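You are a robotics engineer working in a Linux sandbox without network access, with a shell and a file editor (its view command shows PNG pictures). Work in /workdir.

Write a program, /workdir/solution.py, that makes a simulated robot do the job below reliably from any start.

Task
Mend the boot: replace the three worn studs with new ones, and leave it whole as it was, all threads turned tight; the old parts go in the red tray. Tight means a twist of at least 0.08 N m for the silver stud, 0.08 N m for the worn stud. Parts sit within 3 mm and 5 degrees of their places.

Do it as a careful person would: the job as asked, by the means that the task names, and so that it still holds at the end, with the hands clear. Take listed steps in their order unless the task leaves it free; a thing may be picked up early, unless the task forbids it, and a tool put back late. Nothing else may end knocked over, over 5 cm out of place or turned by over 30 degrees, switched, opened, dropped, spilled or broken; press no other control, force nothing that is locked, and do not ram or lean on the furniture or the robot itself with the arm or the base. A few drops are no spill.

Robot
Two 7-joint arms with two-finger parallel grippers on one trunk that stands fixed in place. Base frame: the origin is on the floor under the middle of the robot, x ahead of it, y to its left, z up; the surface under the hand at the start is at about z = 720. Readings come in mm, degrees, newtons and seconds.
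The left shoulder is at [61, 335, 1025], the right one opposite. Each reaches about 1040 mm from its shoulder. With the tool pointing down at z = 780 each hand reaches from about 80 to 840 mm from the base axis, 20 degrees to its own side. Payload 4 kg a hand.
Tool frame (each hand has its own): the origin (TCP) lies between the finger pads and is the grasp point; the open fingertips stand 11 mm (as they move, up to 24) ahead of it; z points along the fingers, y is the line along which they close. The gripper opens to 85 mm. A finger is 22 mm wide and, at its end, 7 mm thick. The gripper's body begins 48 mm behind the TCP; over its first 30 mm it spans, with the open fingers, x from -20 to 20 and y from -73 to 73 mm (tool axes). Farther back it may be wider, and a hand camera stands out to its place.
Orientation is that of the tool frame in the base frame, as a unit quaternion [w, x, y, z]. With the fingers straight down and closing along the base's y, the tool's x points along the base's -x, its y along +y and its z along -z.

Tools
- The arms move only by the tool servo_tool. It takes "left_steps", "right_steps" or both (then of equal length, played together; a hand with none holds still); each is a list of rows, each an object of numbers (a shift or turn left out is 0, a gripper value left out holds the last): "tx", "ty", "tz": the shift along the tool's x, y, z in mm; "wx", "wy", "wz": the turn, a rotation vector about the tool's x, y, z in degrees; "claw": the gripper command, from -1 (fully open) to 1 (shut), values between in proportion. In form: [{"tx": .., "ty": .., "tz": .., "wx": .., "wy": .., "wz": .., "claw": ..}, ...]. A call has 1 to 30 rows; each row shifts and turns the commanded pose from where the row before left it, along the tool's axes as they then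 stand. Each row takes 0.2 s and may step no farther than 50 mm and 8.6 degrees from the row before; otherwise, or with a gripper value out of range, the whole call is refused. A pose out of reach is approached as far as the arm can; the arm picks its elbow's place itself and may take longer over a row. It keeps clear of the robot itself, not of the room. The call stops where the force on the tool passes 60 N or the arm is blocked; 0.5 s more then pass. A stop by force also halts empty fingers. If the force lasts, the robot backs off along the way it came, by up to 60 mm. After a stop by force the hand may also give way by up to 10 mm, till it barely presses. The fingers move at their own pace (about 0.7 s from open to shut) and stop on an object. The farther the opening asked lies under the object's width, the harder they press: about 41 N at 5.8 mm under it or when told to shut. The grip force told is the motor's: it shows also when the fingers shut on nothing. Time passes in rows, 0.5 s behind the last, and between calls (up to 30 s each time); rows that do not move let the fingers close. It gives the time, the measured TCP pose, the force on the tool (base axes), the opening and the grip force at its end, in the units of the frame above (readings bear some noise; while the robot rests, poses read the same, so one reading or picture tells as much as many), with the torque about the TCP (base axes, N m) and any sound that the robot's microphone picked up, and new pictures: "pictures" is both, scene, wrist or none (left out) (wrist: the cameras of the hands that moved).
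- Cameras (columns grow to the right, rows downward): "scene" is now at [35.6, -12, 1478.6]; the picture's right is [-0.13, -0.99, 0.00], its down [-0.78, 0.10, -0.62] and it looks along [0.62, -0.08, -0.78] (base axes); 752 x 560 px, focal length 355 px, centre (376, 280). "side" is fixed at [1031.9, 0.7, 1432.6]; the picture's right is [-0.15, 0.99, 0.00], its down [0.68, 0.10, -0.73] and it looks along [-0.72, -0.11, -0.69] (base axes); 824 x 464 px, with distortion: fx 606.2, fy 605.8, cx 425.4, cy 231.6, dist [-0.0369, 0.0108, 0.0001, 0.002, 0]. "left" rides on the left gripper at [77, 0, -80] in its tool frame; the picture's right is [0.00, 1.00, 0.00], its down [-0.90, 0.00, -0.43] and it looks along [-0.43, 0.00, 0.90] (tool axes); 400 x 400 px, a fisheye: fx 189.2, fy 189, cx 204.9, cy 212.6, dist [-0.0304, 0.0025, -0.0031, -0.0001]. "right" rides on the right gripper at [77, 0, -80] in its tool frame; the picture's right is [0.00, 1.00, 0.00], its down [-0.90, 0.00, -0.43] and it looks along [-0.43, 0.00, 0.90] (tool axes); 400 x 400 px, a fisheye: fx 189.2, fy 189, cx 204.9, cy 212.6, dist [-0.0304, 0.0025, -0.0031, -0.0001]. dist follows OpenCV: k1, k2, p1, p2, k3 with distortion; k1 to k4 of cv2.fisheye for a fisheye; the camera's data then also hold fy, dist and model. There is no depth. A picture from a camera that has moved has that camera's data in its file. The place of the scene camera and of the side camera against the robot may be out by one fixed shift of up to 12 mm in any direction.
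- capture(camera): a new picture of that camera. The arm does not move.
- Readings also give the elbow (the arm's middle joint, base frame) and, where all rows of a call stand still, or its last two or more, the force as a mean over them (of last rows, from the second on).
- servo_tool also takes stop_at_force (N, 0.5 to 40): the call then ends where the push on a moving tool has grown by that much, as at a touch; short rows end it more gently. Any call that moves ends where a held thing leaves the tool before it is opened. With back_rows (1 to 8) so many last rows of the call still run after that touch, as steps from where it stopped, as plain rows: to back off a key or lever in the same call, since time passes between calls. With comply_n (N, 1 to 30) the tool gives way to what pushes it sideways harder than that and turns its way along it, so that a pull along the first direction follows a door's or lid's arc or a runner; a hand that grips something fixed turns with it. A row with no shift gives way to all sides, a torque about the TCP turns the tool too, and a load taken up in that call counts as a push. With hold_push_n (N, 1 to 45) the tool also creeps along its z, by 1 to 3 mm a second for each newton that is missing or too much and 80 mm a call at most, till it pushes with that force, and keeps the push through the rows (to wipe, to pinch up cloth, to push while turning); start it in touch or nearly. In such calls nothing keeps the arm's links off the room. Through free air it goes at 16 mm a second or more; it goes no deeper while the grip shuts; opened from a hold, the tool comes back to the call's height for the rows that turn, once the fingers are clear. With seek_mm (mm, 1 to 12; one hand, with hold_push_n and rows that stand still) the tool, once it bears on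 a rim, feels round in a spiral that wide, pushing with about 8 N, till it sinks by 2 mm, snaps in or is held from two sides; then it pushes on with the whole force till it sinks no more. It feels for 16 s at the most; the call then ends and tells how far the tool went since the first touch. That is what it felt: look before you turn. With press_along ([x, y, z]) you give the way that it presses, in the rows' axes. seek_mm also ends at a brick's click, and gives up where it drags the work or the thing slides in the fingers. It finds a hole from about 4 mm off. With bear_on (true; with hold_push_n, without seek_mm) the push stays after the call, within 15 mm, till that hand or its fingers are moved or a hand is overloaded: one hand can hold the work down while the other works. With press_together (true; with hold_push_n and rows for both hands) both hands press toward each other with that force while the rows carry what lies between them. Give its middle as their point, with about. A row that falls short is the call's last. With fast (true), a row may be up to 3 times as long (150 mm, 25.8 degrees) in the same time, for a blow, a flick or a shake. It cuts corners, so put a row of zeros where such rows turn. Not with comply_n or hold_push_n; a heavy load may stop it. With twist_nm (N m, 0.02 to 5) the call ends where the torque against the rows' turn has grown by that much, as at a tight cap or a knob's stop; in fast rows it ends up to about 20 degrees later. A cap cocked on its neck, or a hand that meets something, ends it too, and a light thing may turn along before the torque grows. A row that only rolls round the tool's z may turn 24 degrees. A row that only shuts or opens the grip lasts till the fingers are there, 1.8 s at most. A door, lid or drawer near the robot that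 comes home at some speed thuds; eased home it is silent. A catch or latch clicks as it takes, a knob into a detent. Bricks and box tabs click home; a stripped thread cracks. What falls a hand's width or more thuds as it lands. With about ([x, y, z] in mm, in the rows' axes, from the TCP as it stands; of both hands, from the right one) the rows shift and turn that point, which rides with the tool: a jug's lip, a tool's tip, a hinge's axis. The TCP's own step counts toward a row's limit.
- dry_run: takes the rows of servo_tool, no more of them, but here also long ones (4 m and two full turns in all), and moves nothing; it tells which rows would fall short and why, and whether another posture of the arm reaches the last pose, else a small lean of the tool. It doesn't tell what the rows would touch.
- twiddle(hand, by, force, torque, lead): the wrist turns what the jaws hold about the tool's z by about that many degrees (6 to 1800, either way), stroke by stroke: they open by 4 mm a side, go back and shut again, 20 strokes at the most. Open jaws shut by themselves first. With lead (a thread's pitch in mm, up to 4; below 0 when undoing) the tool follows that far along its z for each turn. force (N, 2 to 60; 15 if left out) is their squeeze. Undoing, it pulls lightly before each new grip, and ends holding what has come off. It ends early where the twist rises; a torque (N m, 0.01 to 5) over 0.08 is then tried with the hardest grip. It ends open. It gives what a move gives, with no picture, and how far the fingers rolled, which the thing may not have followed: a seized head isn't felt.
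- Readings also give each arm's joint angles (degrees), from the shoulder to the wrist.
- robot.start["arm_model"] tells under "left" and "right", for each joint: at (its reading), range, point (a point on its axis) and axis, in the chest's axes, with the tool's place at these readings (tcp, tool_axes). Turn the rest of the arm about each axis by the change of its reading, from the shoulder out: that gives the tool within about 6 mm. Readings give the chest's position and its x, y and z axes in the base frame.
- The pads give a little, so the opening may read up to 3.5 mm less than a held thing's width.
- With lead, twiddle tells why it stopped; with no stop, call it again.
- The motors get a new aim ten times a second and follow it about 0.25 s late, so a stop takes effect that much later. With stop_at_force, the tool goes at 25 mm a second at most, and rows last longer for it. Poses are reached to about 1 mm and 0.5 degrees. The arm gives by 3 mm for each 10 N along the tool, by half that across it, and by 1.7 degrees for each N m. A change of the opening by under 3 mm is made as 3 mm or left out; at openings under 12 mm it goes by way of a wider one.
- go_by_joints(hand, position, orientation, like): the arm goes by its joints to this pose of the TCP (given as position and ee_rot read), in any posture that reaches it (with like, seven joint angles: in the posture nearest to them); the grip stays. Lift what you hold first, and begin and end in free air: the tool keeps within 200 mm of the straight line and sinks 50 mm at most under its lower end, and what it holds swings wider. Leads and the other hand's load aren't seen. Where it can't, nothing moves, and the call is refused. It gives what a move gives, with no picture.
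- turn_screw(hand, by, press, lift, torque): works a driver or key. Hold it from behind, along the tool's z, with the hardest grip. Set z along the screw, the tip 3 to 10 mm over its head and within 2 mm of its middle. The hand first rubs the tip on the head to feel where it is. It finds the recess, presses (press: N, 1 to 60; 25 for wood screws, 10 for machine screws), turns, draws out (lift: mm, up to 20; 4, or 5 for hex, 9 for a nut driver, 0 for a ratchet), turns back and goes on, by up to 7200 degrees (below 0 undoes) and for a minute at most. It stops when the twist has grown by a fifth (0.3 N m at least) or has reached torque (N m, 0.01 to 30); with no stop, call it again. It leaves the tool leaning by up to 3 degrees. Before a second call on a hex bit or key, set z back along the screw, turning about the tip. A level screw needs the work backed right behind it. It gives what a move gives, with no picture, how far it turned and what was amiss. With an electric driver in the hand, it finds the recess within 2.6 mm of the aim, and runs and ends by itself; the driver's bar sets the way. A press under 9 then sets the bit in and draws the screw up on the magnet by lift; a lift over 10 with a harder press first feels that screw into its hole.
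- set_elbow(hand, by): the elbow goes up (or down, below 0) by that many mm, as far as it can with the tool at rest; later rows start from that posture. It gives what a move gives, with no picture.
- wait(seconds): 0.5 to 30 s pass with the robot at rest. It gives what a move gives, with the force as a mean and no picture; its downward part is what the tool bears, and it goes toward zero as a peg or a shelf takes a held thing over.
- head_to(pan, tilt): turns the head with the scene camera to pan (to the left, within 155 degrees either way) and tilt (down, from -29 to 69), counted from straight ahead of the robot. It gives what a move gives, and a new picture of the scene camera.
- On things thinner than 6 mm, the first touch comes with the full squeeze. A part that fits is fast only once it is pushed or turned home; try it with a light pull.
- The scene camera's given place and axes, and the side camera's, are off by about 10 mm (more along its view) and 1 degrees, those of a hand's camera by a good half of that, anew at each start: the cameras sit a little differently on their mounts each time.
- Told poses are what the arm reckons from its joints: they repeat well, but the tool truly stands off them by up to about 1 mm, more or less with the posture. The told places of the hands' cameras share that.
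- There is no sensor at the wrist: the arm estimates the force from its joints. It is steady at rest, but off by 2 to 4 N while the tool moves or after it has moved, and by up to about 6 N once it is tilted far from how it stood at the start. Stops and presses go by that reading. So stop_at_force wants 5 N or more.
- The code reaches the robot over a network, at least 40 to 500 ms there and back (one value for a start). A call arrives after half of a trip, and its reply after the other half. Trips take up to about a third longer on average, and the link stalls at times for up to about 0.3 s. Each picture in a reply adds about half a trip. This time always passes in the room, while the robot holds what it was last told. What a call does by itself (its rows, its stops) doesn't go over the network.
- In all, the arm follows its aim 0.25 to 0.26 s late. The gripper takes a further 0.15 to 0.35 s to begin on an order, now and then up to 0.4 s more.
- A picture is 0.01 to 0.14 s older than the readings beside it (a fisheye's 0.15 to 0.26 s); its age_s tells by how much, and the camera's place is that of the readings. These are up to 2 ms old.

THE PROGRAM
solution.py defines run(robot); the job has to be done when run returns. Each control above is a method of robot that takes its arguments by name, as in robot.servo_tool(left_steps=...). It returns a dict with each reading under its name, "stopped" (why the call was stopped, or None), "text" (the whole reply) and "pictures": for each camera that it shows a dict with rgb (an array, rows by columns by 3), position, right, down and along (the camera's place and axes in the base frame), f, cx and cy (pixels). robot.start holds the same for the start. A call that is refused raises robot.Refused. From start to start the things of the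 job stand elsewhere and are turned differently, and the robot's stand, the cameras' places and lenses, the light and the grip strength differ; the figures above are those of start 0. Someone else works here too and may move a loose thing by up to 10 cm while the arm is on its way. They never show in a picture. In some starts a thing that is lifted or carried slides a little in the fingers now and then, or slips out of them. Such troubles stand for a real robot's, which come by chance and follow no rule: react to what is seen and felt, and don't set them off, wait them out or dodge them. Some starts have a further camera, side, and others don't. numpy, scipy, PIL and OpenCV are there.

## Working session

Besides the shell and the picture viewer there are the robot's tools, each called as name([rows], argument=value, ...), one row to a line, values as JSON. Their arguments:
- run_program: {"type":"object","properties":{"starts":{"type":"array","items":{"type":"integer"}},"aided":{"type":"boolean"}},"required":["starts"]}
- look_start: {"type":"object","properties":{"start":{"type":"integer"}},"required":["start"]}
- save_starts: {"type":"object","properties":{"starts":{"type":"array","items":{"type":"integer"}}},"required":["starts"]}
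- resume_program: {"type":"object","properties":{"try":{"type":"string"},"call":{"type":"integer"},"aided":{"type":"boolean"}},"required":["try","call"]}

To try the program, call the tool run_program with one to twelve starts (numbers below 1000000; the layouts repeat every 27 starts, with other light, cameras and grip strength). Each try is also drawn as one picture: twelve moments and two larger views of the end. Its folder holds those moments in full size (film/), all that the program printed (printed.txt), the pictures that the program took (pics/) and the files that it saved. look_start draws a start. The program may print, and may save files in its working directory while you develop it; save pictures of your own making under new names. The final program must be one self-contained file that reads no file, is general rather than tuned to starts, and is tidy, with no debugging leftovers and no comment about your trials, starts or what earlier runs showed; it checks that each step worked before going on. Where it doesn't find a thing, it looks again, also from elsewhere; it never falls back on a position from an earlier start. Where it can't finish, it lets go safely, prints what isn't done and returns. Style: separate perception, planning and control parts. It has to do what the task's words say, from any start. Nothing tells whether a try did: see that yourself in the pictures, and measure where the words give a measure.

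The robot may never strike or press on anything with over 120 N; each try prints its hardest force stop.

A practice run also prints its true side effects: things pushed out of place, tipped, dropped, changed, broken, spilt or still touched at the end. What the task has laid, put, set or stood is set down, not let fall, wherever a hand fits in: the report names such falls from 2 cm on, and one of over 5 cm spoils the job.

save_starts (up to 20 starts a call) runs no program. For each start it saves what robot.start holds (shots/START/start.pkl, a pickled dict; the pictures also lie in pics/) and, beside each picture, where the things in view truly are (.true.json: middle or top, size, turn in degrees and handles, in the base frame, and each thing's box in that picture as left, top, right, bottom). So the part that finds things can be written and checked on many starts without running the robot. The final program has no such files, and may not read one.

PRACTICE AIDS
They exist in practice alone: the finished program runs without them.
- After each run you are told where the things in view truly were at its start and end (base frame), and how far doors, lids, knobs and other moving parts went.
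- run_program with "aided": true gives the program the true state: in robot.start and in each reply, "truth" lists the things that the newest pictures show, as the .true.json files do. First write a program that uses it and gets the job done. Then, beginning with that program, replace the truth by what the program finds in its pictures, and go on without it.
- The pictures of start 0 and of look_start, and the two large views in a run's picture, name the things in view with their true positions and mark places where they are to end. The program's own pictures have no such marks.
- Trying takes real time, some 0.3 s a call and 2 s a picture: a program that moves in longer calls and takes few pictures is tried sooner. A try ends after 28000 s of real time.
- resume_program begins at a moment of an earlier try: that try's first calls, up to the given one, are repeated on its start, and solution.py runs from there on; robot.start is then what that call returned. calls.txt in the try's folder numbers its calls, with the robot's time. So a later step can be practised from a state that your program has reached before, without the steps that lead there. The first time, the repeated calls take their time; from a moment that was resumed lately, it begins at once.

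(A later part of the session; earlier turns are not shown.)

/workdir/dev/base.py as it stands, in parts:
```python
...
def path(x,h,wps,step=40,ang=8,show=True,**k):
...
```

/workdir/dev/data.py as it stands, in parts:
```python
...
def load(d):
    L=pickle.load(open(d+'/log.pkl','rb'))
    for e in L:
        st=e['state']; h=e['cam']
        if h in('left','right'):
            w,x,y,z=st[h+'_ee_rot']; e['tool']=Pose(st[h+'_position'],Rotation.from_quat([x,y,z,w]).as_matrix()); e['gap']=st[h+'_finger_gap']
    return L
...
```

```bash
cd /workdir && cat runs/015_start3/trace.txt | cut -c1-190
```

```text
>> work
>> find_bench
  . servo r 1  t 1.3 [435.9, -614.5, 1048.1] F [-0.2, 0.6, 0.2] Mz 0.01 g 85.1 J [-21, 23, 26, 78, -10, 81, -134]  
  . go_by r 0 {'position': [448.133, -520.11162, 1020.0], 'orientation': [0.0, 0.975577224394438, -0.2196567304747221, 0.0], 'like': [-25.377743861349163, 18.27352885488487, 0.0, 89.31005821
  . servo l 1  t 9.8 [542.8, -13.6, 1082.2] F [0.3, 1.0, -0.5] Mz -0.02 g 85.1 J [36, 42, 3, 38, -2, 100, 146]  
  . go_by l 0 {'position': [453.36686, 519.18736, 1020.0], 'orientation': [0.0, 0.975577224394438, 0.2196567304747221, 0.0], 'like': [-25.377743861349163, 18.27352885488487, -0.0, 89.3100582
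  = search_boot (0.81, array([ 602., -432.,  852.]))
  . servo r 6  t 20.4 [503.2, -414.2, 976.6] F [-1.7, 0.0, 1.1] Mz 0.12 g 85.1 J [-18, 10, -7, 115, 2, 32, 0]  
  = search_boot (0.73, array([ 585., -438.,  852.]))
>> survey
  . servo r 7  t 23.3 [387.8, -559.6, 930.6] F [0.2, 1.1, 1.7] Mz -0.01 g 85.1 J [-33, 10, 3, 122, -2, 30, 4]  
  . servo r 7  t 25.6 [372.9, -391.7, 932.8] F [-0.4, -0.6, 1.9] Mz 0.21 g 85.1 J [-20, 2, -8, 131, 0, 33, 2]  
  . servo r 7  t 28.0 [401.6, -232.3, 933.9] F [-1.5, -0.4, 2.7] Mz 0.18 g 85.1 J [-3, 7, -20, 126, 4, 33, -3]  
  . servo r 9  t 30.7 [667.9, -213.3, 925.4] F [-1.7, -1.0, 1.3] Mz 0.2 g 85.1 J [3, 33, -12, 91, 13, 32, -10]  
  . servo r 7  t 33.0 [665.1, -401.8, 925.0] F [-1.2, 0.2, 1.8] Mz 0.27 g 85.1 J [-12, 32, -8, 93, 8, 31, -6]  
  . servo r 7  t 35.4 [667.6, -582.5, 924.7] F [-0.4, 0.3, 1.8] Mz 0.15 g 85.1 J [-26, 37, -6, 82, 7, 35, -4]  
>> measure_camera
  . servo r 16  t 40.4 [747.6, -266.2, 825.9] F [-1.5, -0.6, 1.2] Mz 0.01 g 36.0 J [10, 66, 19, 36, -18, 80, -115]  
  . servo r 13  t 43.9 [716.1, -274.5, 827.0] F [-1.4, 0.2, 0.6] Mz 0.03 g 36.0 J [6, 59, 4, 50, -4, 71, -39]  
  . servo r 12  t 47.2 [718.8, -306.6, 826.4] F [-1.4, 1.0, 1.9] Mz 0.02 g 36.0 J [-2, 60, -12, 50, 11, 71, 36]  
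  . servo r 13  t 50.8 [750.9, -310.3, 826.5] F [-1.7, -0.9, 1.3] Mz 0.16 g 36.0 J [-5, 68, -26, 36, 24, 80, 114]  
  = fit_block (array([ 734.2, -285.1,  741. ]), 90.1, array([-2.2, -0.1,  1.8, -0.4,  0.2, -0.9]))
>> block_height
  . servo r 5  t 54.1 [734.1, -284.7, 796.2] F [-0.1, -0.4, 2.8] Mz 0.18 g 13.9 J [-4, 66, -25, 44, 24, 73, 110]  
  . servo r 5 {'stop_at_force': 12} t 55.8 [734.6, -284.6, 779.0] F [0.8, 0.7, 0.5] Mz 0.17 g 13.9 J [-5, 68, -26, 45, 26, 71, 109]  
  . servo r 30 {'stop_at_force': 6.0} t 59.9 [734.5, -284.7, 765.5] F [-1.4, 1.4, 3.5] Mz 0.1 g 13.9 J [-5, 69, -26, 46, 26, 70, 109] stopped in row 17 (right hand): the force on the tool ch
  = touch_down 0.5
  . servo r 3  t 61.1 [734.6, -284.6, 800.5] F [0.2, 0.1, 1.3] Mz 0.14 g 13.9 J [-5, 66, -27, 44, 25, 74, 110]  
  = fit_block (array([ 734.2, -285.1,  741.3]), 90.1, array([-2.2,  0.1,  1.6, -0.3,  0.2, -0.9]))
  = search_boot (0.74, array([ 584. , -435. ,  852.3]))
  = fit_block (array([ 734.2, -285.1,  741.3]), 90.1, array([-2.2,  0.1,  1.6, -0.3,  0.2, -0.9]))
  = find_tray (array([ 725.8, -458. ,  729.3]), 36)
  = find_studs ['new [ 705.6 -372.5  738. ] h71 t92 s1.39', 'new [ 643.8 -186.5  737.7] h161 t90 s1.23', 'new [ 452.8 -349.6  728.5] h84 t90 s1.00', 'new [ 637.  -423.4  860.1] h-6 t114 s1.4
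  = brownness [ 0.35 -0.   -0.01  0.32  0.28 -0.02]
>> change_stud 3
>> stand_new_stud
>> examine new
  . servo r 11  t 73.2 [733.0, -426.3, 798.0] F [-0.6, 1.4, -0.2] Mz 0.19 g 36.0 J [-16, 67, -25, 42, 24, 74, 115]  
  . servo r 24  t 79.1 [705.7, -372.9, 798.5] F [-0.4, 1.5, 1.4] Mz 0.09 g 36.0 J [-5, 60, -2, 55, 2, 66, -1]  
  . servo r 19  t 83.9 [719.4, -313.8, 798.1] F [-1.0, 0.3, 1.1] Mz 0.19 g 36.0 J [8, 62, 18, 52, -17, 69, -96]  
  = search  new [ 705.8 -372.3  738.1] h71 t89 s1.44
  = examine new [ 705.8 -372.3  738.1] h71 t89 s1.44
>> pick
  = plan_pick ('[ 704.7 -375.4  756.3] f71 lean10', 28.6)
  . servo r 30  t 93.5 [704.7, -375.6, 786.2] F [-0.8, 0.4, 2.0] Mz 0.2 g 28.7 J [-4, 64, -12, 50, 21, 72, 61]  
>> still_there
  = follow new [ 706.1 -372.1  737.9] h69 t89 s1.37
 > descend
  . servo r 7 {'stop_at_force': 14} t 96.0 [704.8, -375.1, 760.3] F [-1.4, 0.0, 0.6] Mz 0.18 g 28.7 J [-4, 66, -11, 51, 21, 69, 61]  
  . servo r 2  t 97.0 [705.2, -374.5, 759.0] F [-1.8, 1.2, -0.1] Mz 0.22 g 28.7 J [-4, 66, -11, 51, 21, 69, 61]  
  . servo r 2  t 98.1 [704.8, -375.5, 759.3] F [-1.1, 1.4, 0.7] Mz 0.18 g 28.7 J [-4, 66, -11, 51, 21, 69, 61]  
  . servo r 2  t 99.2 [704.6, -375.2, 756.1] F [-1.1, -0.3, 0.7] Mz 0.16 g 28.7 J [-4, 66, -11, 51, 21, 68, 61]  
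  . servo r 1  t 100.4 [704.6, -375.2, 756.2] F [-1.0, -0.2, 0.6] Mz 0.17 g 19.5 J [-4, 66, -11, 51, 21, 68, 61]  
>> lay_on_block
  = plan_laying [ 735.6 -312.6  768. ] f120 lean11
  . servo r 14  t 104.2 [735.4, -313.0, 793.2] F [-1.0, 1.5, 2.5] Mz 0.14 g 19.5 J [-2, 62, -20, 55, 31, 64, 99]  
  . servo r 5 {'stop_at_force': 12} t 105.8 [735.7, -312.6, 776.4] F [-0.3, -0.1, 2.8] Mz 0.13 g 19.5 J [-2, 63, -19, 55, 32, 62, 98]  
  . servo r 15 {'stop_at_force': 6.0} t 109.4 [736.0, -312.5, 768.1] F [0.1, 0.5, 3.0] Mz 0.03 g 19.5 J [-1, 64, -19, 55, 32, 61, 98] stopped in row 15 (right hand): the force on the tool ch
  = touch_down 0.1
  . servo r 4  t 111.3 [736.1, -312.3, 803.4] F [-0.4, 1.1, 1.5] Mz 0.11 g 31.7 J [-2, 61, -20, 54, 31, 64, 99]  
>> examine new
  . servo r 11  t 114.5 [720.3, -331.5, 809.2] F [-1.0, 0.1, 1.8] Mz 0.02 g 37.0 J [-5, 61, -13, 50, 12, 69, 51]  
  . servo r 16  t 118.7 [719.1, -290.3, 810.1] F [-1.6, 1.5, 2.5] Mz 0.1 g 37.0 J [7, 60, 10, 51, -9, 69, -52]  
  = fit_block (array([ 734.4, -285.3,  741.3]), 90.1, array([-2.2,  0.1,  1.6, -0.3,  0.2, -0.9]))
  = search  new [ 734.  -310.2  749.6] h121 t93 s1.19
  = examine new [ 734.  -310.2  749.6] h121 t93 s1.19
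>> raise_stud
  . servo r 11  t 122.9 [724.8, -293.5, 788.4] F [-1.9, -1.4, 1.1] Mz 0.33 g 31.7 J [52, 80, 54, 73, 14, 42, -105]  
>> still_there
  = follow new [ 733.  -311.1  749.9] h118 t93 s1.18
  . servo r 2  t 124.2 [724.1, -294.4, 784.8] F [-1.1, -1.9, 1.1] Mz 0.35 g 31.7 J [51, 80, 54, 71, 13, 45, -105]  
  . servo r 5 {'stop_at_force': 12} t 125.9 [723.8, -294.5, 766.8] F [0.2, -0.3, 0.8] Mz 0.09 g 31.7 J [51, 82, 54, 70, 12, 45, -106]  
  . servo r 10 {'stop_at_force': 6.0} t 128.4 [723.6, -294.7, 761.7] F [-0.7, -0.8, 3.4] Mz 0.31 g 31.7 J [51, 83, 54, 70, 12, 44, -107] stopped in row 9 (right hand): the force on the tool 
  = touch_down -1.3
  . servo r 2  t 129.4 [723.7, -294.6, 761.9] F [-0.4, -0.4, 2.6] Mz 0.22 g 31.7 J [51, 83, 53, 70, 12, 45, -106]  
  . servo r 2  t 130.5 [724.2, -294.6, 762.7] F [-1.8, 0.0, 3.4] Mz 0.32 g 31.7 J [51, 82, 53, 69, 12, 45, -106]  
  . servo r 1  t 131.9 [724.2, -294.7, 762.7] F [-1.1, 0.8, 2.9] Mz 0.16 g 19.1 J [51, 82, 53, 69, 12, 45, -106]  
  . servo r 3  t 133.2 [724.7, -294.5, 793.3] F [-1.4, -0.4, 0.0] Mz 0.2 g 19.1 J [51, 79, 54, 71, 13, 45, -104]  
  = plan_standing [ 759.1 -348.7  770.9] f-92 lean28
  . servo r 14  t 136.8 [759.3, -349.2, 790.8] F [-0.1, 0.9, 1.2] Mz 0.06 g 19.1 J [-13, 75, 1, 27, -29, 84, -73]  
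 > stand_in_hole
  . servo r 3  t 138.0 [758.9, -355.6, 774.9] F [-0.6, -0.3, 1.2] Mz 0.0 g 19.1 J [-14, 77, 1, 27, -29, 84, -72]  
  . servo r 14 {'stop_at_force': 6.0} t 140.9 [758.9, -355.7, 770.2] F [-0.5, -0.2, 2.6] Mz 0.08 g 19.1 J [-14, 77, 1, 27, -29, 83, -72] stopped in row 11 (right hand): the force on the tool
  = touch_down -0.7
  . servo r 3  t 142.2 [758.9, -348.5, 774.3] F [-0.3, 0.7, 1.8] Mz 0.12 g 19.1 J [-13, 76, 1, 28, -28, 83, -73]  
  . servo r 2  t 143.3 [758.9, -348.4, 774.1] F [-0.4, 0.8, 1.6] Mz 0.12 g 19.1 J [-13, 76, 1, 28, -28, 83, -73]  
  . servo r 2  t 144.3 [758.8, -348.5, 775.1] F [-0.3, 0.6, 0.8] Mz 0.1 g 19.1 J [-13, 76, 1, 28, -29, 83, -73]  
  . servo r 14 {'stop_at_force': 6.0} t 147.7 [759.1, -348.4, 768.0] F [-0.5, 0.9, 1.9] Mz 0.09 g 19.1 J [-13, 77, 1, 28, -29, 83, -72] stopped in row 14 (right hand): the force on the tool 
  = touch_down -2.9
  . servo r 4  t 149.5 [759.5, -348.7, 803.1] F [0.5, -0.6, 2.5] Mz 0.09 g 31.7 J [-13, 75, 1, 26, -29, 86, -74]  
>> examine new
  . servo r 9  t 152.5 [745.5, -314.1, 807.7] F [-0.9, 0.1, 0.5] Mz 0.08 g 37.0 J [4, 66, 10, 39, -9, 76, -53]  
  . servo r 16  t 156.7 [745.3, -355.6, 807.1] F [-0.4, 1.7, 2.8] Mz 0.15 g 37.0 J [-5, 66, -10, 40, 9, 75, 54]  
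  = fit_block (array([ 734.4, -285.4,  741.3]), 90.0, array([-2.2,  0.1,  1.6, -0.3,  0.2, -0.9]))
  = search  new [ 759.1 -336.1  750.9] h-97 t33 s0.83
  = search sunk new [ 759.  -335.7  747.3] h25 t0 s1.26
  = examine new [ 759.4 -335.4  747.3] h25 t0 s1.26
>> remove_worn 3
>> reach_stud 3 worn 1
  = plan_turning Turning(lean=0, low=-157.45007115044032, high=142.54992884955968)
  . servo r 16  t 162.1 [541.3, -420.0, 912.6] F [-1.0, 0.9, 0.7] Mz 0.03 g 37.0 J [-18, 32, -12, 89, 8, 60, 57]  
  . servo r 18  t 166.8 [546.2, -377.9, 912.6] F [0.2, 0.1, 1.0] Mz 0.21 g 37.0 J [6, 32, 18, 90, -11, 60, -52]  
  = search sunk worn [ 556.6 -400.3  856.3] h36 t0 s2.35
  . servo r 9  t 170.1 [556.7, -400.7, 908.1] F [-1.9, 1.6, 0.4] Mz 0.07 g 24.8 J [10, 35, 30, 88, -19, 62, -90]  
 > descend
  . servo r 7 {'stop_at_force': 14} t 172.2 [556.8, -400.7, 882.5] F [-0.1, -0.2, 1.9] Mz 0.18 g 24.8 J [10, 37, 30, 90, -20, 59, -89]  
  . servo r 2  t 173.2 [556.7, -400.7, 881.5] F [-0.4, -0.1, 2.4] Mz 0.21 g 24.8 J [10, 37, 30, 90, -20, 58, -89]  
  . servo r 2  t 174.3 [556.9, -400.7, 878.0] F [-0.5, 0.6, 2.6] Mz 0.25 g 24.8 J [10, 38, 30, 90, -20, 58, -89]  
 > unscrew
  . servo r 25  t 180.3 [556.2, -399.4, 879.3] F [-0.3, 3.8, -8.7] Mz 0.08 g 16.8 J [-30, 41, -38, 88, 27, 60, 129]  
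  . servo r 29  t 187.2 [556.7, -400.4, 878.1] F [-0.6, 1.3, 1.1] Mz 0.14 g 25.7 J [17, 40, 41, 91, -29, 60, -125]  
  . servo r 28  t 193.9 [555.9, -399.8, 879.2] F [-0.3, 4.3, -10.9] Mz 0.09 g 16.8 J [-30, 41, -37, 89, 27, 60, 129]  
  . servo r 29  t 201.1 [557.5, -400.5, 878.6] F [0.2, 1.7, 0.7] Mz 0.2 g 25.7 J [17, 40, 42, 90, -30, 61, -125]  
  . servo r 28  t 207.8 [556.7, -400.1, 879.4] F [1.5, 1.1, -7.2] Mz 0.08 g 16.8 J [-30, 41, -36, 88, 26, 60, 129]  
  . servo r 29  t 214.7 [556.5, -400.6, 878.5] F [-0.5, 0.2, 0.5] Mz 0.06 g 25.7 J [17, 40, 42, 91, -30, 61, -124]  
  . servo r 28  t 221.5 [556.3, -399.6, 879.3] F [0.6, 3.5, -9.2] Mz 0.24 g 16.8 J [-30, 41, -36, 88, 26, 60, 129]  
  . servo r 29  t 228.4 [556.8, -400.2, 878.5] F [-0.1, 0.3, 1.8] Mz 0.12 g 25.7 J [17, 40, 42, 91, -30, 61, -124]  
  . servo r 28  t 235.0 [556.3, -399.9, 879.4] F [-1.1, 1.2, -11.0] Mz 0.02 g 16.8 J [-30, 41, -36, 89, 26, 59, 129]  
  . servo r 29  t 241.7 [556.3, -400.5, 878.7] F [0.2, -0.3, 2.3] Mz 0.13 g 25.7 J [18, 41, 44, 91, -31, 62, -123]  
  . servo r 28  t 248.4 [556.4, -400.5, 882.6] F [-1.0, 1.6, 0.9] Mz 0.17 g 16.8 J [-29, 40, -35, 88, 25, 60, 130]  
  . servo r 5 {'stop_at_force': 9} t 250.0 [556.4, -400.4, 893.0] F [-1.1, 0.8, -0.1] Mz 0.15 g 16.8 J [-29, 39, -35, 88, 25, 61, 131]  
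>> put_in_tray
  . servo r 21  t 255.2 [652.0, -499.1, 885.7] F [-0.8, 0.6, 1.1] Mz 0.01 g 16.8 J [-19, 50, -6, 60, 5, 71, 43]  
  = find_tray (array([ 726. , -459.9,  729.3]), 36)
  = tray_contents []
  = plan_drop [ 750.3 -442.3  759.8] f36 lean0
  . servo r 12  t 258.9 [749.8, -442.0, 799.8] F [-1.7, 1.1, 0.6] Mz 0.13 g 16.8 J [-11, 69, -6, 34, 6, 77, 43]  
  = tray_contents [[721.0, -464.0, 741.0]]
  . servo r 2  t 260.2 [750.4, -442.0, 789.9] F [-1.8, 0.9, 0.2] Mz 0.15 g 16.8 J [-11, 70, -6, 34, 6, 76, 43]  
  . servo r 6 {'stop_at_force': 12} t 262.1 [750.1, -441.8, 768.5] F [-0.3, 0.6, 1.9] Mz 0.14 g 16.8 J [-11, 71, -6, 35, 6, 74, 43]  
  . servo r 15 {'stop_at_force': 6.0} t 265.5 [750.1, -442.0, 760.5] F [-0.8, -0.6, 2.7] Mz 0.08 g 16.8 J [-11, 71, -6, 36, 6, 73, 43] stopped in row 14 (right hand): the force on the tool c
  = touch_down 0.7
  = tray_contents [[743.0, -447.0, 741.0], [748.0, -411.0, 741.0]]
  . servo r 4  t 267.6 [750.3, -442.2, 795.1] F [-0.9, 1.2, 0.7] Mz 0.21 g 25.7 J [-11, 69, -6, 34, 6, 77, 43]  
>> locate_socket 3
  . servo r 17  t 272.5 [541.2, -420.7, 907.4] F [0.0, 0.5, 1.2] Mz 0.2 g 35.6 J [-19, 33, -12, 90, 7, 59, 57]  
  . servo r 21  t 277.7 [546.8, -377.4, 907.0] F [-1.4, 0.1, 1.2] Mz 0.2 g 35.6 J [5, 32, 17, 90, -11, 59, -52]  
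  = empty_socket (array([ 555.7, -400.7,  852.3]), array([-0.9, -0.3,  0. ]))
>> stand_new_stud
>> examine new
  . servo r 15  t 281.9 [745.9, -315.7, 807.1] F [-0.3, 0.8, 1.6] Mz 0.02 g 35.6 J [5, 66, 13, 40, -12, 75, -52]  
  . servo r 16  t 286.2 [745.5, -356.1, 807.2] F [0.0, 2.2, 0.5] Mz 0.08 g 35.6 J [-4, 66, -6, 40, 6, 74, 54]  
  = fit_block (array([ 734.1, -285.6,  741.3]), 90.1, array([-2.2,  0.1,  1.6, -0.3,  0.2, -0.9]))
  = search  new [ 758.6 -336.2  751.3] h-95 t34 s0.82
  = search sunk new [ 758.6 -335.8  747.3] h27 t0 s1.22
  = examine new [ 759.1 -335.5  747.3] h27 t0 s1.22
>> fit_new 3
  = plan_turning Turning(lean=0, low=-157.50441195329688, high=142.49558804670312)
  . servo r 11  t 291.0 [759.3, -335.3, 796.5] F [-2.2, 0.3, 1.0] Mz 0.06 g 29.7 J [-4, 70, -16, 33, 16, 78, 112]  
 > descend
  . servo r 7 {'stop_at_force': 14} t 293.1 [759.4, -335.8, 770.3] F [-1.1, 0.0, 1.4] Mz 0.14 g 29.7 J [-5, 72, -16, 34, 16, 75, 112]  
  . servo r 2  t 294.1 [759.4, -335.9, 769.9] F [0.2, 0.7, 1.2] Mz 0.13 g 29.7 J [-5, 72, -16, 34, 16, 75, 112]  
  . servo r 2  t 295.2 [759.1, -335.6, 767.3] F [-0.6, -0.8, 2.1] Mz 0.12 g 29.7 J [-5, 72, -16, 35, 16, 75, 112]  
  . servo r 1  t 296.4 [759.2, -335.5, 767.1] F [-0.5, 1.0, 1.4] Mz 0.1 g 16.8 J [-5, 72, -16, 35, 16, 75, 112]  
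  . servo r 15  t 300.3 [555.1, -400.0, 917.1] F [0.3, 0.5, 1.5] Mz 0.12 g 16.8 J [-24, 35, -26, 86, 17, 63, 137]  
  . servo r 3  t 301.6 [556.3, -400.5, 894.7] F [0.8, 0.8, 1.8] Mz 0.08 g 16.8 J [-24, 37, -26, 88, 18, 60, 136]  
 > start_thread
  . servo r 2  t 302.7 [556.4, -400.3, 886.5] F [1.3, -0.1, 1.3] Mz 0.11 g 16.8 J [-24, 38, -25, 88, 18, 58, 136]  
  . servo r 2  t 303.7 [555.7, -400.3, 886.7] F [0.1, 2.8, 1.6] Mz 0.22 g 16.8 J [-24, 38, -26, 88, 18, 58, 136]  
  . servo r 10 {'stop_at_force': 6.0} t 305.1 [555.7, -400.3, 885.0] F [-2.2, 0.4, 1.2] Mz 0.08 g 16.8 J [-24, 38, -26, 88, 18, 58, 136] stopped in row 3 (right hand): the force on the tool 
  = touch_down 2.2
  . servo r 26  t 311.0 [555.7, -400.0, 883.8] F [-1.5, 2.1, 7.5] Mz 0.31 g 16.8 J [22, 43, 52, 91, -36, 64, -119]  
  . servo r 3  t 312.3 [555.7, -400.0, 883.9] F [3.3, 1.7, -8.9] Mz 0.29 g 16.8 J [23, 43, 53, 91, -37, 65, -118]  
>> finish 3
  . servo r 29  t 319.1 [556.0, -401.4, 878.4] F [-1.3, 1.3, 0.2] Mz 0.07 g 25.7 J [-24, 38, -26, 89, 19, 57, 135]  
  . servo r 1  t 320.4 [556.4, -400.9, 878.4] F [0.0, 2.8, -0.4] Mz 0.02 g 16.8 J [-24, 38, -26, 89, 19, 57, 135]  
  . servo r 26 {'twist_nm': 0.3} t 328.6 [556.7, -399.7, 877.6] F [-0.3, 3.9, 1.4] Mz 0.1 g 16.8 J [20, 42, 49, 91, -34, 63, -104]  
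  . servo r 3 {'twist_nm': 0.3} t 329.9 [556.9, -399.9, 877.6] F [-0.1, 3.2, 1.7] Mz 0.13 g 16.8 J [22, 43, 52, 91, -37, 64, -118]  
  . servo r 29  t 336.8 [556.0, -401.2, 878.4] F [-2.0, 0.5, 0.7] Mz 0.04 g 25.7 J [-24, 38, -26, 89, 19, 57, 135]  
  . servo r 1  t 338.0 [556.0, -400.9, 878.2] F [-1.6, 0.5, 1.1] Mz 0.03 g 16.8 J [-24, 38, -26, 89, 19, 57, 135]  
  . servo r 26 {'twist_nm': 0.3} t 346.3 [556.4, -399.7, 877.6] F [0.2, 4.0, 1.2] Mz 0.03 g 16.8 J [20, 42, 49, 91, -35, 63, -105]  
  . servo r 3 {'twist_nm': 0.3} t 347.5 [556.5, -400.0, 877.5] F [0.6, 3.1, 2.0] Mz 0.04 g 16.8 J [22, 44, 52, 91, -37, 65, -118]  
  . servo r 29  t 354.2 [555.6, -401.3, 877.9] F [0.5, 1.7, 0.9] Mz 0.07 g 25.7 J [-24, 38, -26, 89, 19, 57, 135]  
  . servo r 1  t 355.6 [555.9, -400.6, 878.2] F [0.3, 3.0, 0.6] Mz 0.09 g 16.8 J [-24, 38, -26, 89, 19, 57, 135]  
  . servo r 26 {'twist_nm': 0.3} t 363.1 [556.3, -400.2, 877.5] F [1.2, 3.0, 0.8] Mz 0.1 g 16.8 J [20, 42, 48, 91, -34, 63, -105]  
  . servo r 3 {'twist_nm': 0.3} t 364.4 [556.4, -400.3, 877.4] F [0.3, 3.6, 1.0] Mz 0.2 g 16.8 J [22, 44, 52, 91, -38, 65, -118]  
  . servo r 29  t 371.2 [555.2, -400.3, 878.5] F [0.3, 1.5, 0.3] Mz 0.04 g 25.7 J [-24, 38, -27, 89, 19, 57, 135]  
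  . servo r 1  t 372.5 [555.3, -400.2, 878.5] F [0.4, 1.9, 0.4] Mz 0.08 g 16.8 J [-24, 38, -27, 89, 19, 57, 135]  
  . servo r 26 {'twist_nm': 0.3} t 379.1 [555.4, -400.5, 878.1] F [-1.4, 1.1, 1.2] Mz 0.05 g 16.8 J [20, 42, 48, 91, -34, 63, -105]  
  . servo r 3 {'twist_nm': 0.3} t 381.1 [555.4, -400.4, 878.1] F [1.1, 2.5, 2.8] Mz 0.15 g 16.8 J [22, 43, 52, 91, -37, 64, -118]  
  . servo r 29  t 388.7 [555.8, -400.4, 878.9] F [-0.5, 0.6, 1.3] Mz 0.08 g 25.7 J [-24, 38, -26, 89, 19, 57, 135]  
  . servo r 1  t 390.2 [555.6, -400.4, 877.8] F [-0.7, 0.0, 1.0] Mz 0.07 g 16.8 J [-24, 38, -26, 89, 19, 57, 135]  
  . servo r 26 {'twist_nm': 0.3} t 394.1 [555.8, -400.4, 877.6] F [-0.8, 1.7, 1.7] Mz 0.21 g 17.2 J [2, 36, 15, 90, -11, 55, 2] stopped in row 15 (right hand): the torque grew by the amount 
  . servo r 5  t 396.1 [555.9, -400.4, 878.9] F [0.4, 1.8, 1.1] Mz 0.19 g 25.7 J [2, 36, 16, 90, -11, 56, 2]  
  . servo r 1  t 397.6 [555.9, -400.4, 878.8] F [0.5, 1.8, 1.2] Mz 0.2 g 16.8 J [2, 36, 16, 90, -11, 56, 2]  
  . servo r 2  t 398.7 [556.3, -400.5, 878.8] F [-1.0, -0.4, 4.9] Mz 0.63 g 17.5 J [2, 36, 16, 90, -12, 56, -1]  
  . servo r 2  t 399.7 [555.9, -400.4, 878.8] F [-2.8, -0.6, 5.0] Mz 0.56 g 18.2 J [3, 36, 18, 90, -13, 56, -5]  
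  = seated (True, np.float64(-24.931948133663383))
  . servo r 1  t 401.0 [555.7, -400.1, 877.6] F [-1.5, 0.6, 0.6] Mz 0.02 g 24.8 J [3, 36, 18, 90, -13, 56, -6]  
  = tighten 1357.4275311803665
  . servo r 3  t 402.2 [555.4, -400.4, 912.7] F [-1.1, 0.2, -0.3] Mz 0.06 g 24.8 J [3, 33, 18, 87, -12, 61, -7]  
>> change_stud 0
>> stand_new_stud
>> examine new
  . servo r 16  t 406.7 [641.0, -162.3, 797.3] F [-0.9, 0.4, 2.0] Mz 0.29 g 35.6 J [30, 56, 30, 69, -28, 62, -84]  
  . servo r 15  t 410.6 [619.3, -192.4, 797.7] F [-0.1, 0.8, 1.3] Mz 0.13 g 35.6 J [16, 50, 5, 76, -4, 54, 4]  
  . servo r 15  t 414.6 [653.6, -209.7, 797.4] F [-1.7, 1.7, 1.0] Mz 0.21 g 35.6 J [2, 56, -21, 68, 20, 60, 90]  
  = search  new [ 643.4 -186.8  737.8] h160 t87 s1.38
  = examine new [ 643.4 -186.8  737.8] h160 t87 s1.38
>> pick
  = plan_pick ('[ 644.8 -187.3  754.8] f-20 lean0', 33.6)
  . servo r 19  t 420.5 [644.8, -186.7, 784.0] F [-1.1, 0.4, 1.8] Mz 0.06 g 35.6 J [20, 55, 12, 70, -12, 57, -25]  
>> still_there
  = follow new [ 643.4 -187.1  738.1] h161 t87 s1.26
 > descend
  . servo r 7 {'stop_at_force': 14} t 422.8 [645.1, -186.9, 758.4] F [-0.5, 1.2, 1.8] Mz 0.24 g 35.6 J [20, 57, 12, 70, -13, 54, -25]  
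  . servo r 2  t 423.9 [645.0, -186.9, 756.9] F [0.0, 0.9, 2.1] Mz 0.21 g 35.6 J [20, 57, 12, 71, -13, 54, -25]  
  . servo r 2  t 424.9 [645.0, -186.9, 757.1] F [0.2, 1.1, 2.0] Mz 0.2 g 35.6 J [20, 57, 12, 71, -13, 54, -25]  
  . servo r 2  t 426.0 [644.9, -186.9, 758.4] F [-1.5, 0.8, 1.2] Mz 0.11 g 35.6 J [20, 57, 12, 71, -12, 53, -25]  
  . servo r 2  t 427.0 [644.5, -187.8, 757.1] F [-1.0, 1.9, 1.6] Mz 0.14 g 35.6 J [20, 57, 12, 71, -12, 53, -25]  
  . servo r 2  t 428.1 [645.0, -187.2, 755.0] F [-1.3, 0.8, 1.3] Mz 0.23 g 35.6 J [20, 57, 12, 71, -13, 54, -25]  
  . servo r 1  t 429.5 [644.9, -187.3, 755.0] F [-1.4, 0.8, 1.5] Mz 0.23 g 19.1 J [20, 57, 12, 71, -13, 54, -25]  
>> lay_on_block
  = plan_laying [ 734.4 -311.1  767. ] f-60 lean3
  . servo r 11  t 432.2 [733.3, -310.2, 791.9] F [-1.5, 0.9, 1.3] Mz 0.04 g 0.0 J [11, 64, 23, 50, -19, 68, -53] stopped in row 10 (right hand): the held thing left the tool; the commanded p
!! lay_on_block the stud slipped out of the fingers
!! stand_new_stud the stud slipped out of the fingers
!! change_stud the stud slipped out of the fingers
!! work the stud slipped out of the fingers
Traceback (most recent call last):
  File "solution.py", line 1823, in run
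    try: _run(SPY)
         ~~~~^^^^^
  File "solution.py", line 1761, in run
    Job(robot).work()
    ~~~~~~~~~~~~~~~^^
  File "solution.py", line 1792, in g
    try: r = f(*a, **k)
             ~^^^^^^^^^
  File "solution.py", line 1755, in work
    self.change_stud(index)
    ~~~~~~~~~~~~~~~~^^^^^^^
  File "solution.py", line 1792, in g
    try: r = f(*a, **k)
             ~^^^^^^^^^
  File "solution.py", line 1739, in change_stud
    self.stand_new_stud()
    ~~~~~~~~~~~~~~~~~~~^^
  File "solution.py", line 1792, in g
    try: r = f(*a, **k)
             ~^^^^^^^^^
  File "solution.py", line 1643, in stand_new_stud
    place = self.lay_on_block()
  File "solution.py", line 1792, in g
    try: r = f(*a, **k)
             ~^^^^^^^^^
  File "solution.py", line 1589, in lay_on_block
    self.go(pose.shifted(25 * UP))
    ~~~~~~~^^^^^^^^^^^^^^^^^^^^^^^
  File "solution.py", line 1435, in go
    self.arm.travel(Room(self.bench, without), pose, gap)
    ~~~~~~~~~~~~~~~^^^^^^^^^^^^^^^^^^^^^^^^^^^^^^^^^^^^^^
  File "solution.py", line 1212, in travel
    raise Trouble('the stud slipped out of the fingers')
<run_path>.Trouble: the stud slipped out of the fingers
```

```bash
cd /workdir && ls runs/015_start3 runs/015_start3/film; tail -30 runs/015_start0/trace.txt | cut -c1-250; cat runs/015_start3/printed.txt | tail -30
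```

```text
runs/015_start3:
calls.txt
film
film.png
log.pkl
pics
printed.txt
solution.py
trace.txt

runs/015_start3/film:
00_0s.png
01_23s.png
02_54s.png
03_79s.png
04_106s.png
05_129s.png
06_162s.png
07_201s.png
08_242s.png
09_291s.png
10_371s.png
11_432s.png
  = examine None
!! stand_new_stud the new stud is not where it was seen
!! change_stud the new stud is not where it was seen
!! work the new stud is not where it was seen
Traceback (most recent call last):
  File "solution.py", line 1823, in run
    try: _run(SPY)
         ~~~~^^^^^
  File "solution.py", line 1761, in run
    Job(robot).work()
    ~~~~~~~~~~~~~~~^^
  File "solution.py", line 1792, in g
    try: r = f(*a, **k)
             ~^^^^^^^^^
  File "solution.py", line 1755, in work
    self.change_stud(index)
    ~~~~~~~~~~~~~~~~^^^^^^^
  File "solution.py", line 1792, in g
    try: r = f(*a, **k)
             ~^^^^^^^^^
  File "solution.py", line 1739, in change_stud
    self.stand_new_stud()
    ~~~~~~~~~~~~~~~~~~~^^
  File "solution.py", line 1792, in g
    try: r = f(*a, **k)
             ~^^^^^^^^^
  File "solution.py", line 1630, in stand_new_stud
    raise Trouble('the new stud is not where it was seen')
<run_path>.Trouble: the new stud is not where it was seen

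.py", line 1792, in g
    try: r = f(*a, **k)
             ~^^^^^^^^^
  File "solution.py", line 1589, in lay_on_block
    self.go(pose.shifted(25 * UP))
    ~~~~~~~^^^^^^^^^^^^^^^^^^^^^^^
  File "solution.py", line 1435, in go
    self.arm.travel(Room(self.bench, without), pose, gap)
    ~~~~~~~~~~~~~~~^^^^^^^^^^^^^^^^^^^^^^^^^^^^^^^^^^^^^^
  File "solution.py", line 1212, in travel
    raise Trouble('the stud slipped out of the fingers')
<run_path>.Trouble: the stud slipped out of the fingers
```

```bash
cd /workdir && cat dev/data.py; python - <<'P'
import pickle,sys
sys.path.insert(0,'dev')
L=pickle.load(open('runs/015_start3/log.pkl','rb'))
for e in L[:1]:
    for t in e['truth']: print(t)
print(len(L))
P
cat runs/015_start3/calls.txt | head -5; grep -n "stopped" runs/015_start3/trace.txt | tail -2
```

```text
import pickle,glob,re
from lib import *
from PIL import Image, ImageDraw
def load(d):
    L=pickle.load(open(d+'/log.pkl','rb'))
    for e in L:
        st=e['state']; h=e['cam']
        if h in('left','right'):
            w,x,y,z=st[h+'_ee_rot']; e['tool']=Pose(st[h+'_position'],Rotation.from_quat([x,y,z,w]).as_matrix()); e['gap']=st[h+'_finger_gap']
    return L
def view(e,mount=None): return View(e['pic'],mount,e.get('tool'),e.get('gap',85))
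def runs(pat='01[345]'): return [d for d in sorted(glob.glob(f'/workdir/runs/{pat}_start*')) if len(glob.glob(d+'/pics/*right.png'))>15]
def things(L,name):
    s={}
    for e in L:
        for t in e['truth'] or []:
            if t['name']==name: s[tuple(np.round(np.array(t.get('centre',t.get('top')))/8))]=t
    return list(s.values())
def sheet(ims,cols,out='/workdir/m1.png',labels=None):
    ims=[np.clip(m,0,255).astype('u1') for m in ims]; ims=[np.dstack([m]*3) if m.ndim==2 else m for m in ims]
    h=max(m.shape[0] for m in ims); w=max(m.shape[1] for m in ims)
    W=Image.new('RGB',(w*cols,h*((len(ims)+cols-1)//cols)))
    for i,m in enumerate(ims):
        m=Image.fromarray(m)
        if labels: ImageDraw.Draw(m).text((2,2),str(labels[i]),fill=(255,0,255))
        W.paste(m,((i%cols)*w,(i//cols)*h))
    W.save(out)
def crop(v,P,r=24,s=4,pts=None,img=None):
    u=v.project(np.array(P,float)).round()
    M=np.array([[1/s,0,u[0]-r],[0,1/s,u[1]-r]])
    m=cv2.warpAffine(v.rgb if img is None else img,M,(2*r*s,2*r*s),flags=cv2.INTER_CUBIC|cv2.WARP_INVERSE_MAP)
    m=np.clip(m,0,255).astype('u1'); m=np.dstack([m]*3) if m.ndim==2 else m.copy()
    if pts is not None:
        for q in ((v.project(pts)-u+r)*s).round().astype(int).reshape(-1,2):
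            if 0<=q[0]<2*r*s and 0<=q[1]<2*r*s: m[q[1],q[0]]=(0,255,0)
    return m
import os
def setup(d):
    L=load(d)
    f=d+'/cal.pkl'
    if not os.path.exists(f):
        sc,boot=search_boot(view(L[1]),852)
        V=[view(e) for e in L if e['tag'] in ('block','survey','over')]
        block,m=fit_block(V,boot*Pose.flat(*BLOCK[:2],BLOCK_TOP-SOLE_TOP,0))
        pickle.dump((block.p,block.yaw,m),open(f,'wb'))
    p,yaw,m=pickle.load(open(f,'rb')); block=Pose.flat(*p,yaw)
    boot=block*Pose.flat(*BLOCK[:2],BLOCK_TOP-SOLE_TOP,0).inverse()
    for e in L[1:]: e['view']=view(e,m)
    return L,Bench(720,boot,block),m
def studs(L):
    S=[t for t in things(L,'silver stud') if t['centre'][2]<800]; out=[]
    for tag in ('stud0','stud1','stud2'):
        V=[e['view'] for e in L if e['tag']==tag]
        if V: out.append((min(S,key=lambda t:sum(apart(v.tool.p,t['centre']) for v in V)),V))
    return out
{'name': 'silver stud', 'centre': [454.0, -349.0, 728.0], 'size': [17.0, 20.0, 22.0], 'yaw': 174.0, 'tilt': 91, 'foot_top_z': [715.0, 741.0]}
{'name': 'silver stud', 'centre': [564.0, -543.0, 858.0], 'size': [17.0, 20.0, 22.0], 'yaw': 90.0, 'tilt': 0, 'foot_top_z': [847.0, 869.0]}
{'name': 'silver stud', 'centre': [616.0, -400.0, 858.0], 'size': [17.0, 20.0, 22.0], 'yaw': 90.0, 'tilt': 0, 'foot_top_z': [847.0, 869.0]}
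{'name': 'silver stud', 'centre': [644.0, -186.0, 737.0], 'size': [17.0, 20.0, 22.0], 'yaw': 161.0, 'tilt': 91, 'foot_top_z': [729.0, 746.0]}
{'name': 'silver stud', 'centre': [706.0, -372.0, 737.0], 'size': [17.0, 20.0, 22.0], 'yaw': 71.0, 'tilt': 91, 'foot_top_z': [729.0, 746.0]}
{'name': 'silver stud', 'centre': [557.0, -343.0, 858.0], 'size': [17.0, 20.0, 22.0], 'yaw': 90.0, 'tilt': 0, 'foot_top_z': [847.0, 869.0]}
{'name': 'worn stud', 'centre': [606.0, -543.0, 856.0], 'size': [17.0, 20.0, 18.0], 'yaw': 90.0, 'tilt': 0, 'foot_top_z': [847.0, 865.0]}
{'name': 'worn stud', 'centre': [557.0, -400.0, 856.0], 'size': [17.0, 20.0, 18.0], 'yaw': 90.0, 'tilt': 0, 'foot_top_z': [847.0, 865.0]}
{'name': 'worn stud', 'centre': [609.0, -343.0, 856.0], 'size': [17.0, 20.0, 18.0], 'yaw': 90.0, 'tilt': 0, 'foot_top_z': [847.0, 865.0]}
{'name': 'stud tray', 'top': [728.0, -461.0, 733.0], 'size': [114.0, 84.0], 'yaw': 36.0}
{'name': 'blue football boot', 'centre': [585.0, -435.0, 790.0], 'size': [285.0, 100.0, 123.0], 'yaw': 90.0, 'tilt': 0, 'foot_top_z': [729.0, 852.0]}
{'name': 'stud changing board', 'centre': [635.0, -435.0, 730.0], 'size': [520.0, 330.0, 21.0], 'yaw': 90.0, 'tilt': 0, 'foot_top_z': [720.0, 741.0]}
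{'name': 'red tray', 'centre': [728.0, -461.0, 740.0], 'size': [120.0, 90.0, 22.0], 'yaw': 36.0, 'tilt': 0, 'foot_top_z': [729.0, 751.0]}
{'name': 'new rubber outsole', 'centre': [630.0, -770.0, 731.0], 'size': [295.0, 99.0, 21.0], 'yaw': 0.0, 'tilt': 0, 'foot_top_z': [720.0, 741.0]}
33
1 1.3 s servo_tool
2 8.9 s go_by_joints
3 9.8 s servo_tool
4 17.9 s go_by_joints
5 20.4 s servo_tool
183:  . servo r 26 {'twist_nm': 0.3} t 394.1 [555.8, -400.4, 877.6] F [-0.8, 1.7, 1.7] Mz 0.21 g 17.2 J [2, 36, 15, 90, -11, 55, 2] stopped in row 15 (right hand): the torque grew by the amount asked; the commanded pose is now the measured on 
215:  . servo r 11  t 432.2 [733.3, -310.2, 791.9] F [-1.5, 0.9, 1.3] Mz 0.04 g 0.0 J [11, 64, 23, 50, -19, 68, -53] stopped in row 10 (right hand): the held thing left the tool; the commanded pose is now the measured one 
```

```bash
cd /workdir && ls shots | head -40 | tr '\n' ' '; python - <<'P'
import json,glob,collections,numpy as np
C=collections.defaultdict(list)
for d in sorted(glob.glob('shots/*'),key=lambda s:int(s.split('/')[1])):
    T={}
    for f in glob.glob(d+'/**/*.true.json',recursive=True):
        j=json.load(open(f)); j=j if isinstance(j,list) else j.get('things',j)
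        for t in j: T[t['name'],tuple(t.get('centre',t.get('top',[])))]=t
    boot=[t for (n,_),t in T.items() if 'boot' in n]
    if not boot: continue
    b=boot[0]; c=np.array(b['centre']); a=np.radians(b['yaw']); R=np.array([[np.cos(a),np.sin(a)],[-np.sin(a),np.cos(a)]])
    for (n,p),t in T.items():
        if not any(k in n for k in ('stud','boot','tray')):
            C[n].append((int(d.split('/')[1]),(R@(np.array(p[:2])-c[:2])).round().tolist(),t['size'],t.get('yaw')))
for n,v in C.items():
    print(n,len(v),v[0][2]); print('   ',[(a,b) for a,b,_,_ in v])
P
```

```text
0 1 10 11 12 13 14 15 16 17 18 19 2 20 21 22 23 24 25 26 3 4 5 6 7 8 9 Traceback (most recent call last):
  File "<stdin>", line 13, in <module>
KeyError: 'size'
```

```bash
cd /workdir && python - <<'P'
import json,glob,collections,numpy as np
C=collections.defaultdict(list)
for d in sorted(glob.glob('shots/*'),key=lambda s:int(s.split('/')[1])):
    T={}
    for f in glob.glob(d+'/**/*.true.json',recursive=True):
        j=json.load(open(f)); j=j if isinstance(j,list) else j.get('things',j)
        for t in j: T[t['name'],tuple(t.get('centre',t.get('top',[])))]=t
    boot=[t for (n,_),t in T.items() if 'boot' in n]
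    if not boot: continue
    b=boot[0]; c=np.array(b['centre']); a=np.radians(b['yaw']); R=np.array([[np.cos(a),np.sin(a)],[-np.sin(a),np.cos(a)]])
    for (n,p),t in T.items():
        if not any(k in n for k in ('stud','boot','tray')):
            C[n].append((int(d.split('/')[1]),(R@(np.array(p[:2])-c[:2])).round().tolist() if p else None,t.get('size'),t))
for n,v in C.items():
    print(n,len(v),v[0][3]); print('   ',[(a,b) for a,b,_,_ in v])
P
```

```text
new rubber outsole 10 {'name': 'new rubber outsole', 'centre': [620.0, 320.0, 731.0], 'size': [295.0, 99.0, 21.0], 'yaw': -180.0, 'tilt': 0, 'foot_top_z': [720.0, 741.0], 'box': [263, 175, 303, 273]}
    [(0, [-335.0, -45.0]), (3, [-335.0, -45.0]), (5, [-335.0, -45.0]), (8, [-335.0, -45.0]), (12, [-335.0, -45.0]), (13, [-335.0, -45.0]), (18, [-335.0, -45.0]), (21, [-335.0, -45.0]), (23, [-335.0, -45.0]), (26, [-335.0, -45.0])]
order sheet 2 {'name': 'order sheet', 'centre': [330.0, -840.0, 720.0], 'corners': [[440.0, -799.0, 721.0], [231.0, -777.0, 720.0], [220.0, -881.0, 720.0], [429.0, -903.0, 720.0]], 'top_z': 722.0, 'own_corners': [[231.0, -777.0, 720.0], [220.0, -881.0, 720.0], [429.0, -903.0, 720.0], [440.0, -799.0, 721.0]], 'lies_open': 1.0, 'box': [3, 141, 13, 164]}
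    [(3, [-405.0, 255.0]), (18, [-405.0, 255.0])]
lasted black shoe 1 {'name': 'lasted black shoe', 'centre': [515.0, 590.0, 786.0], 'size': [285.0, 89.0, 90.0], 'yaw': -90.0, 'tilt': 1, 'foot_top_z': [739.0, 832.0], 'box': [310, 168, 390, 216]}
    [(5, [-605.0, -150.0])]
```

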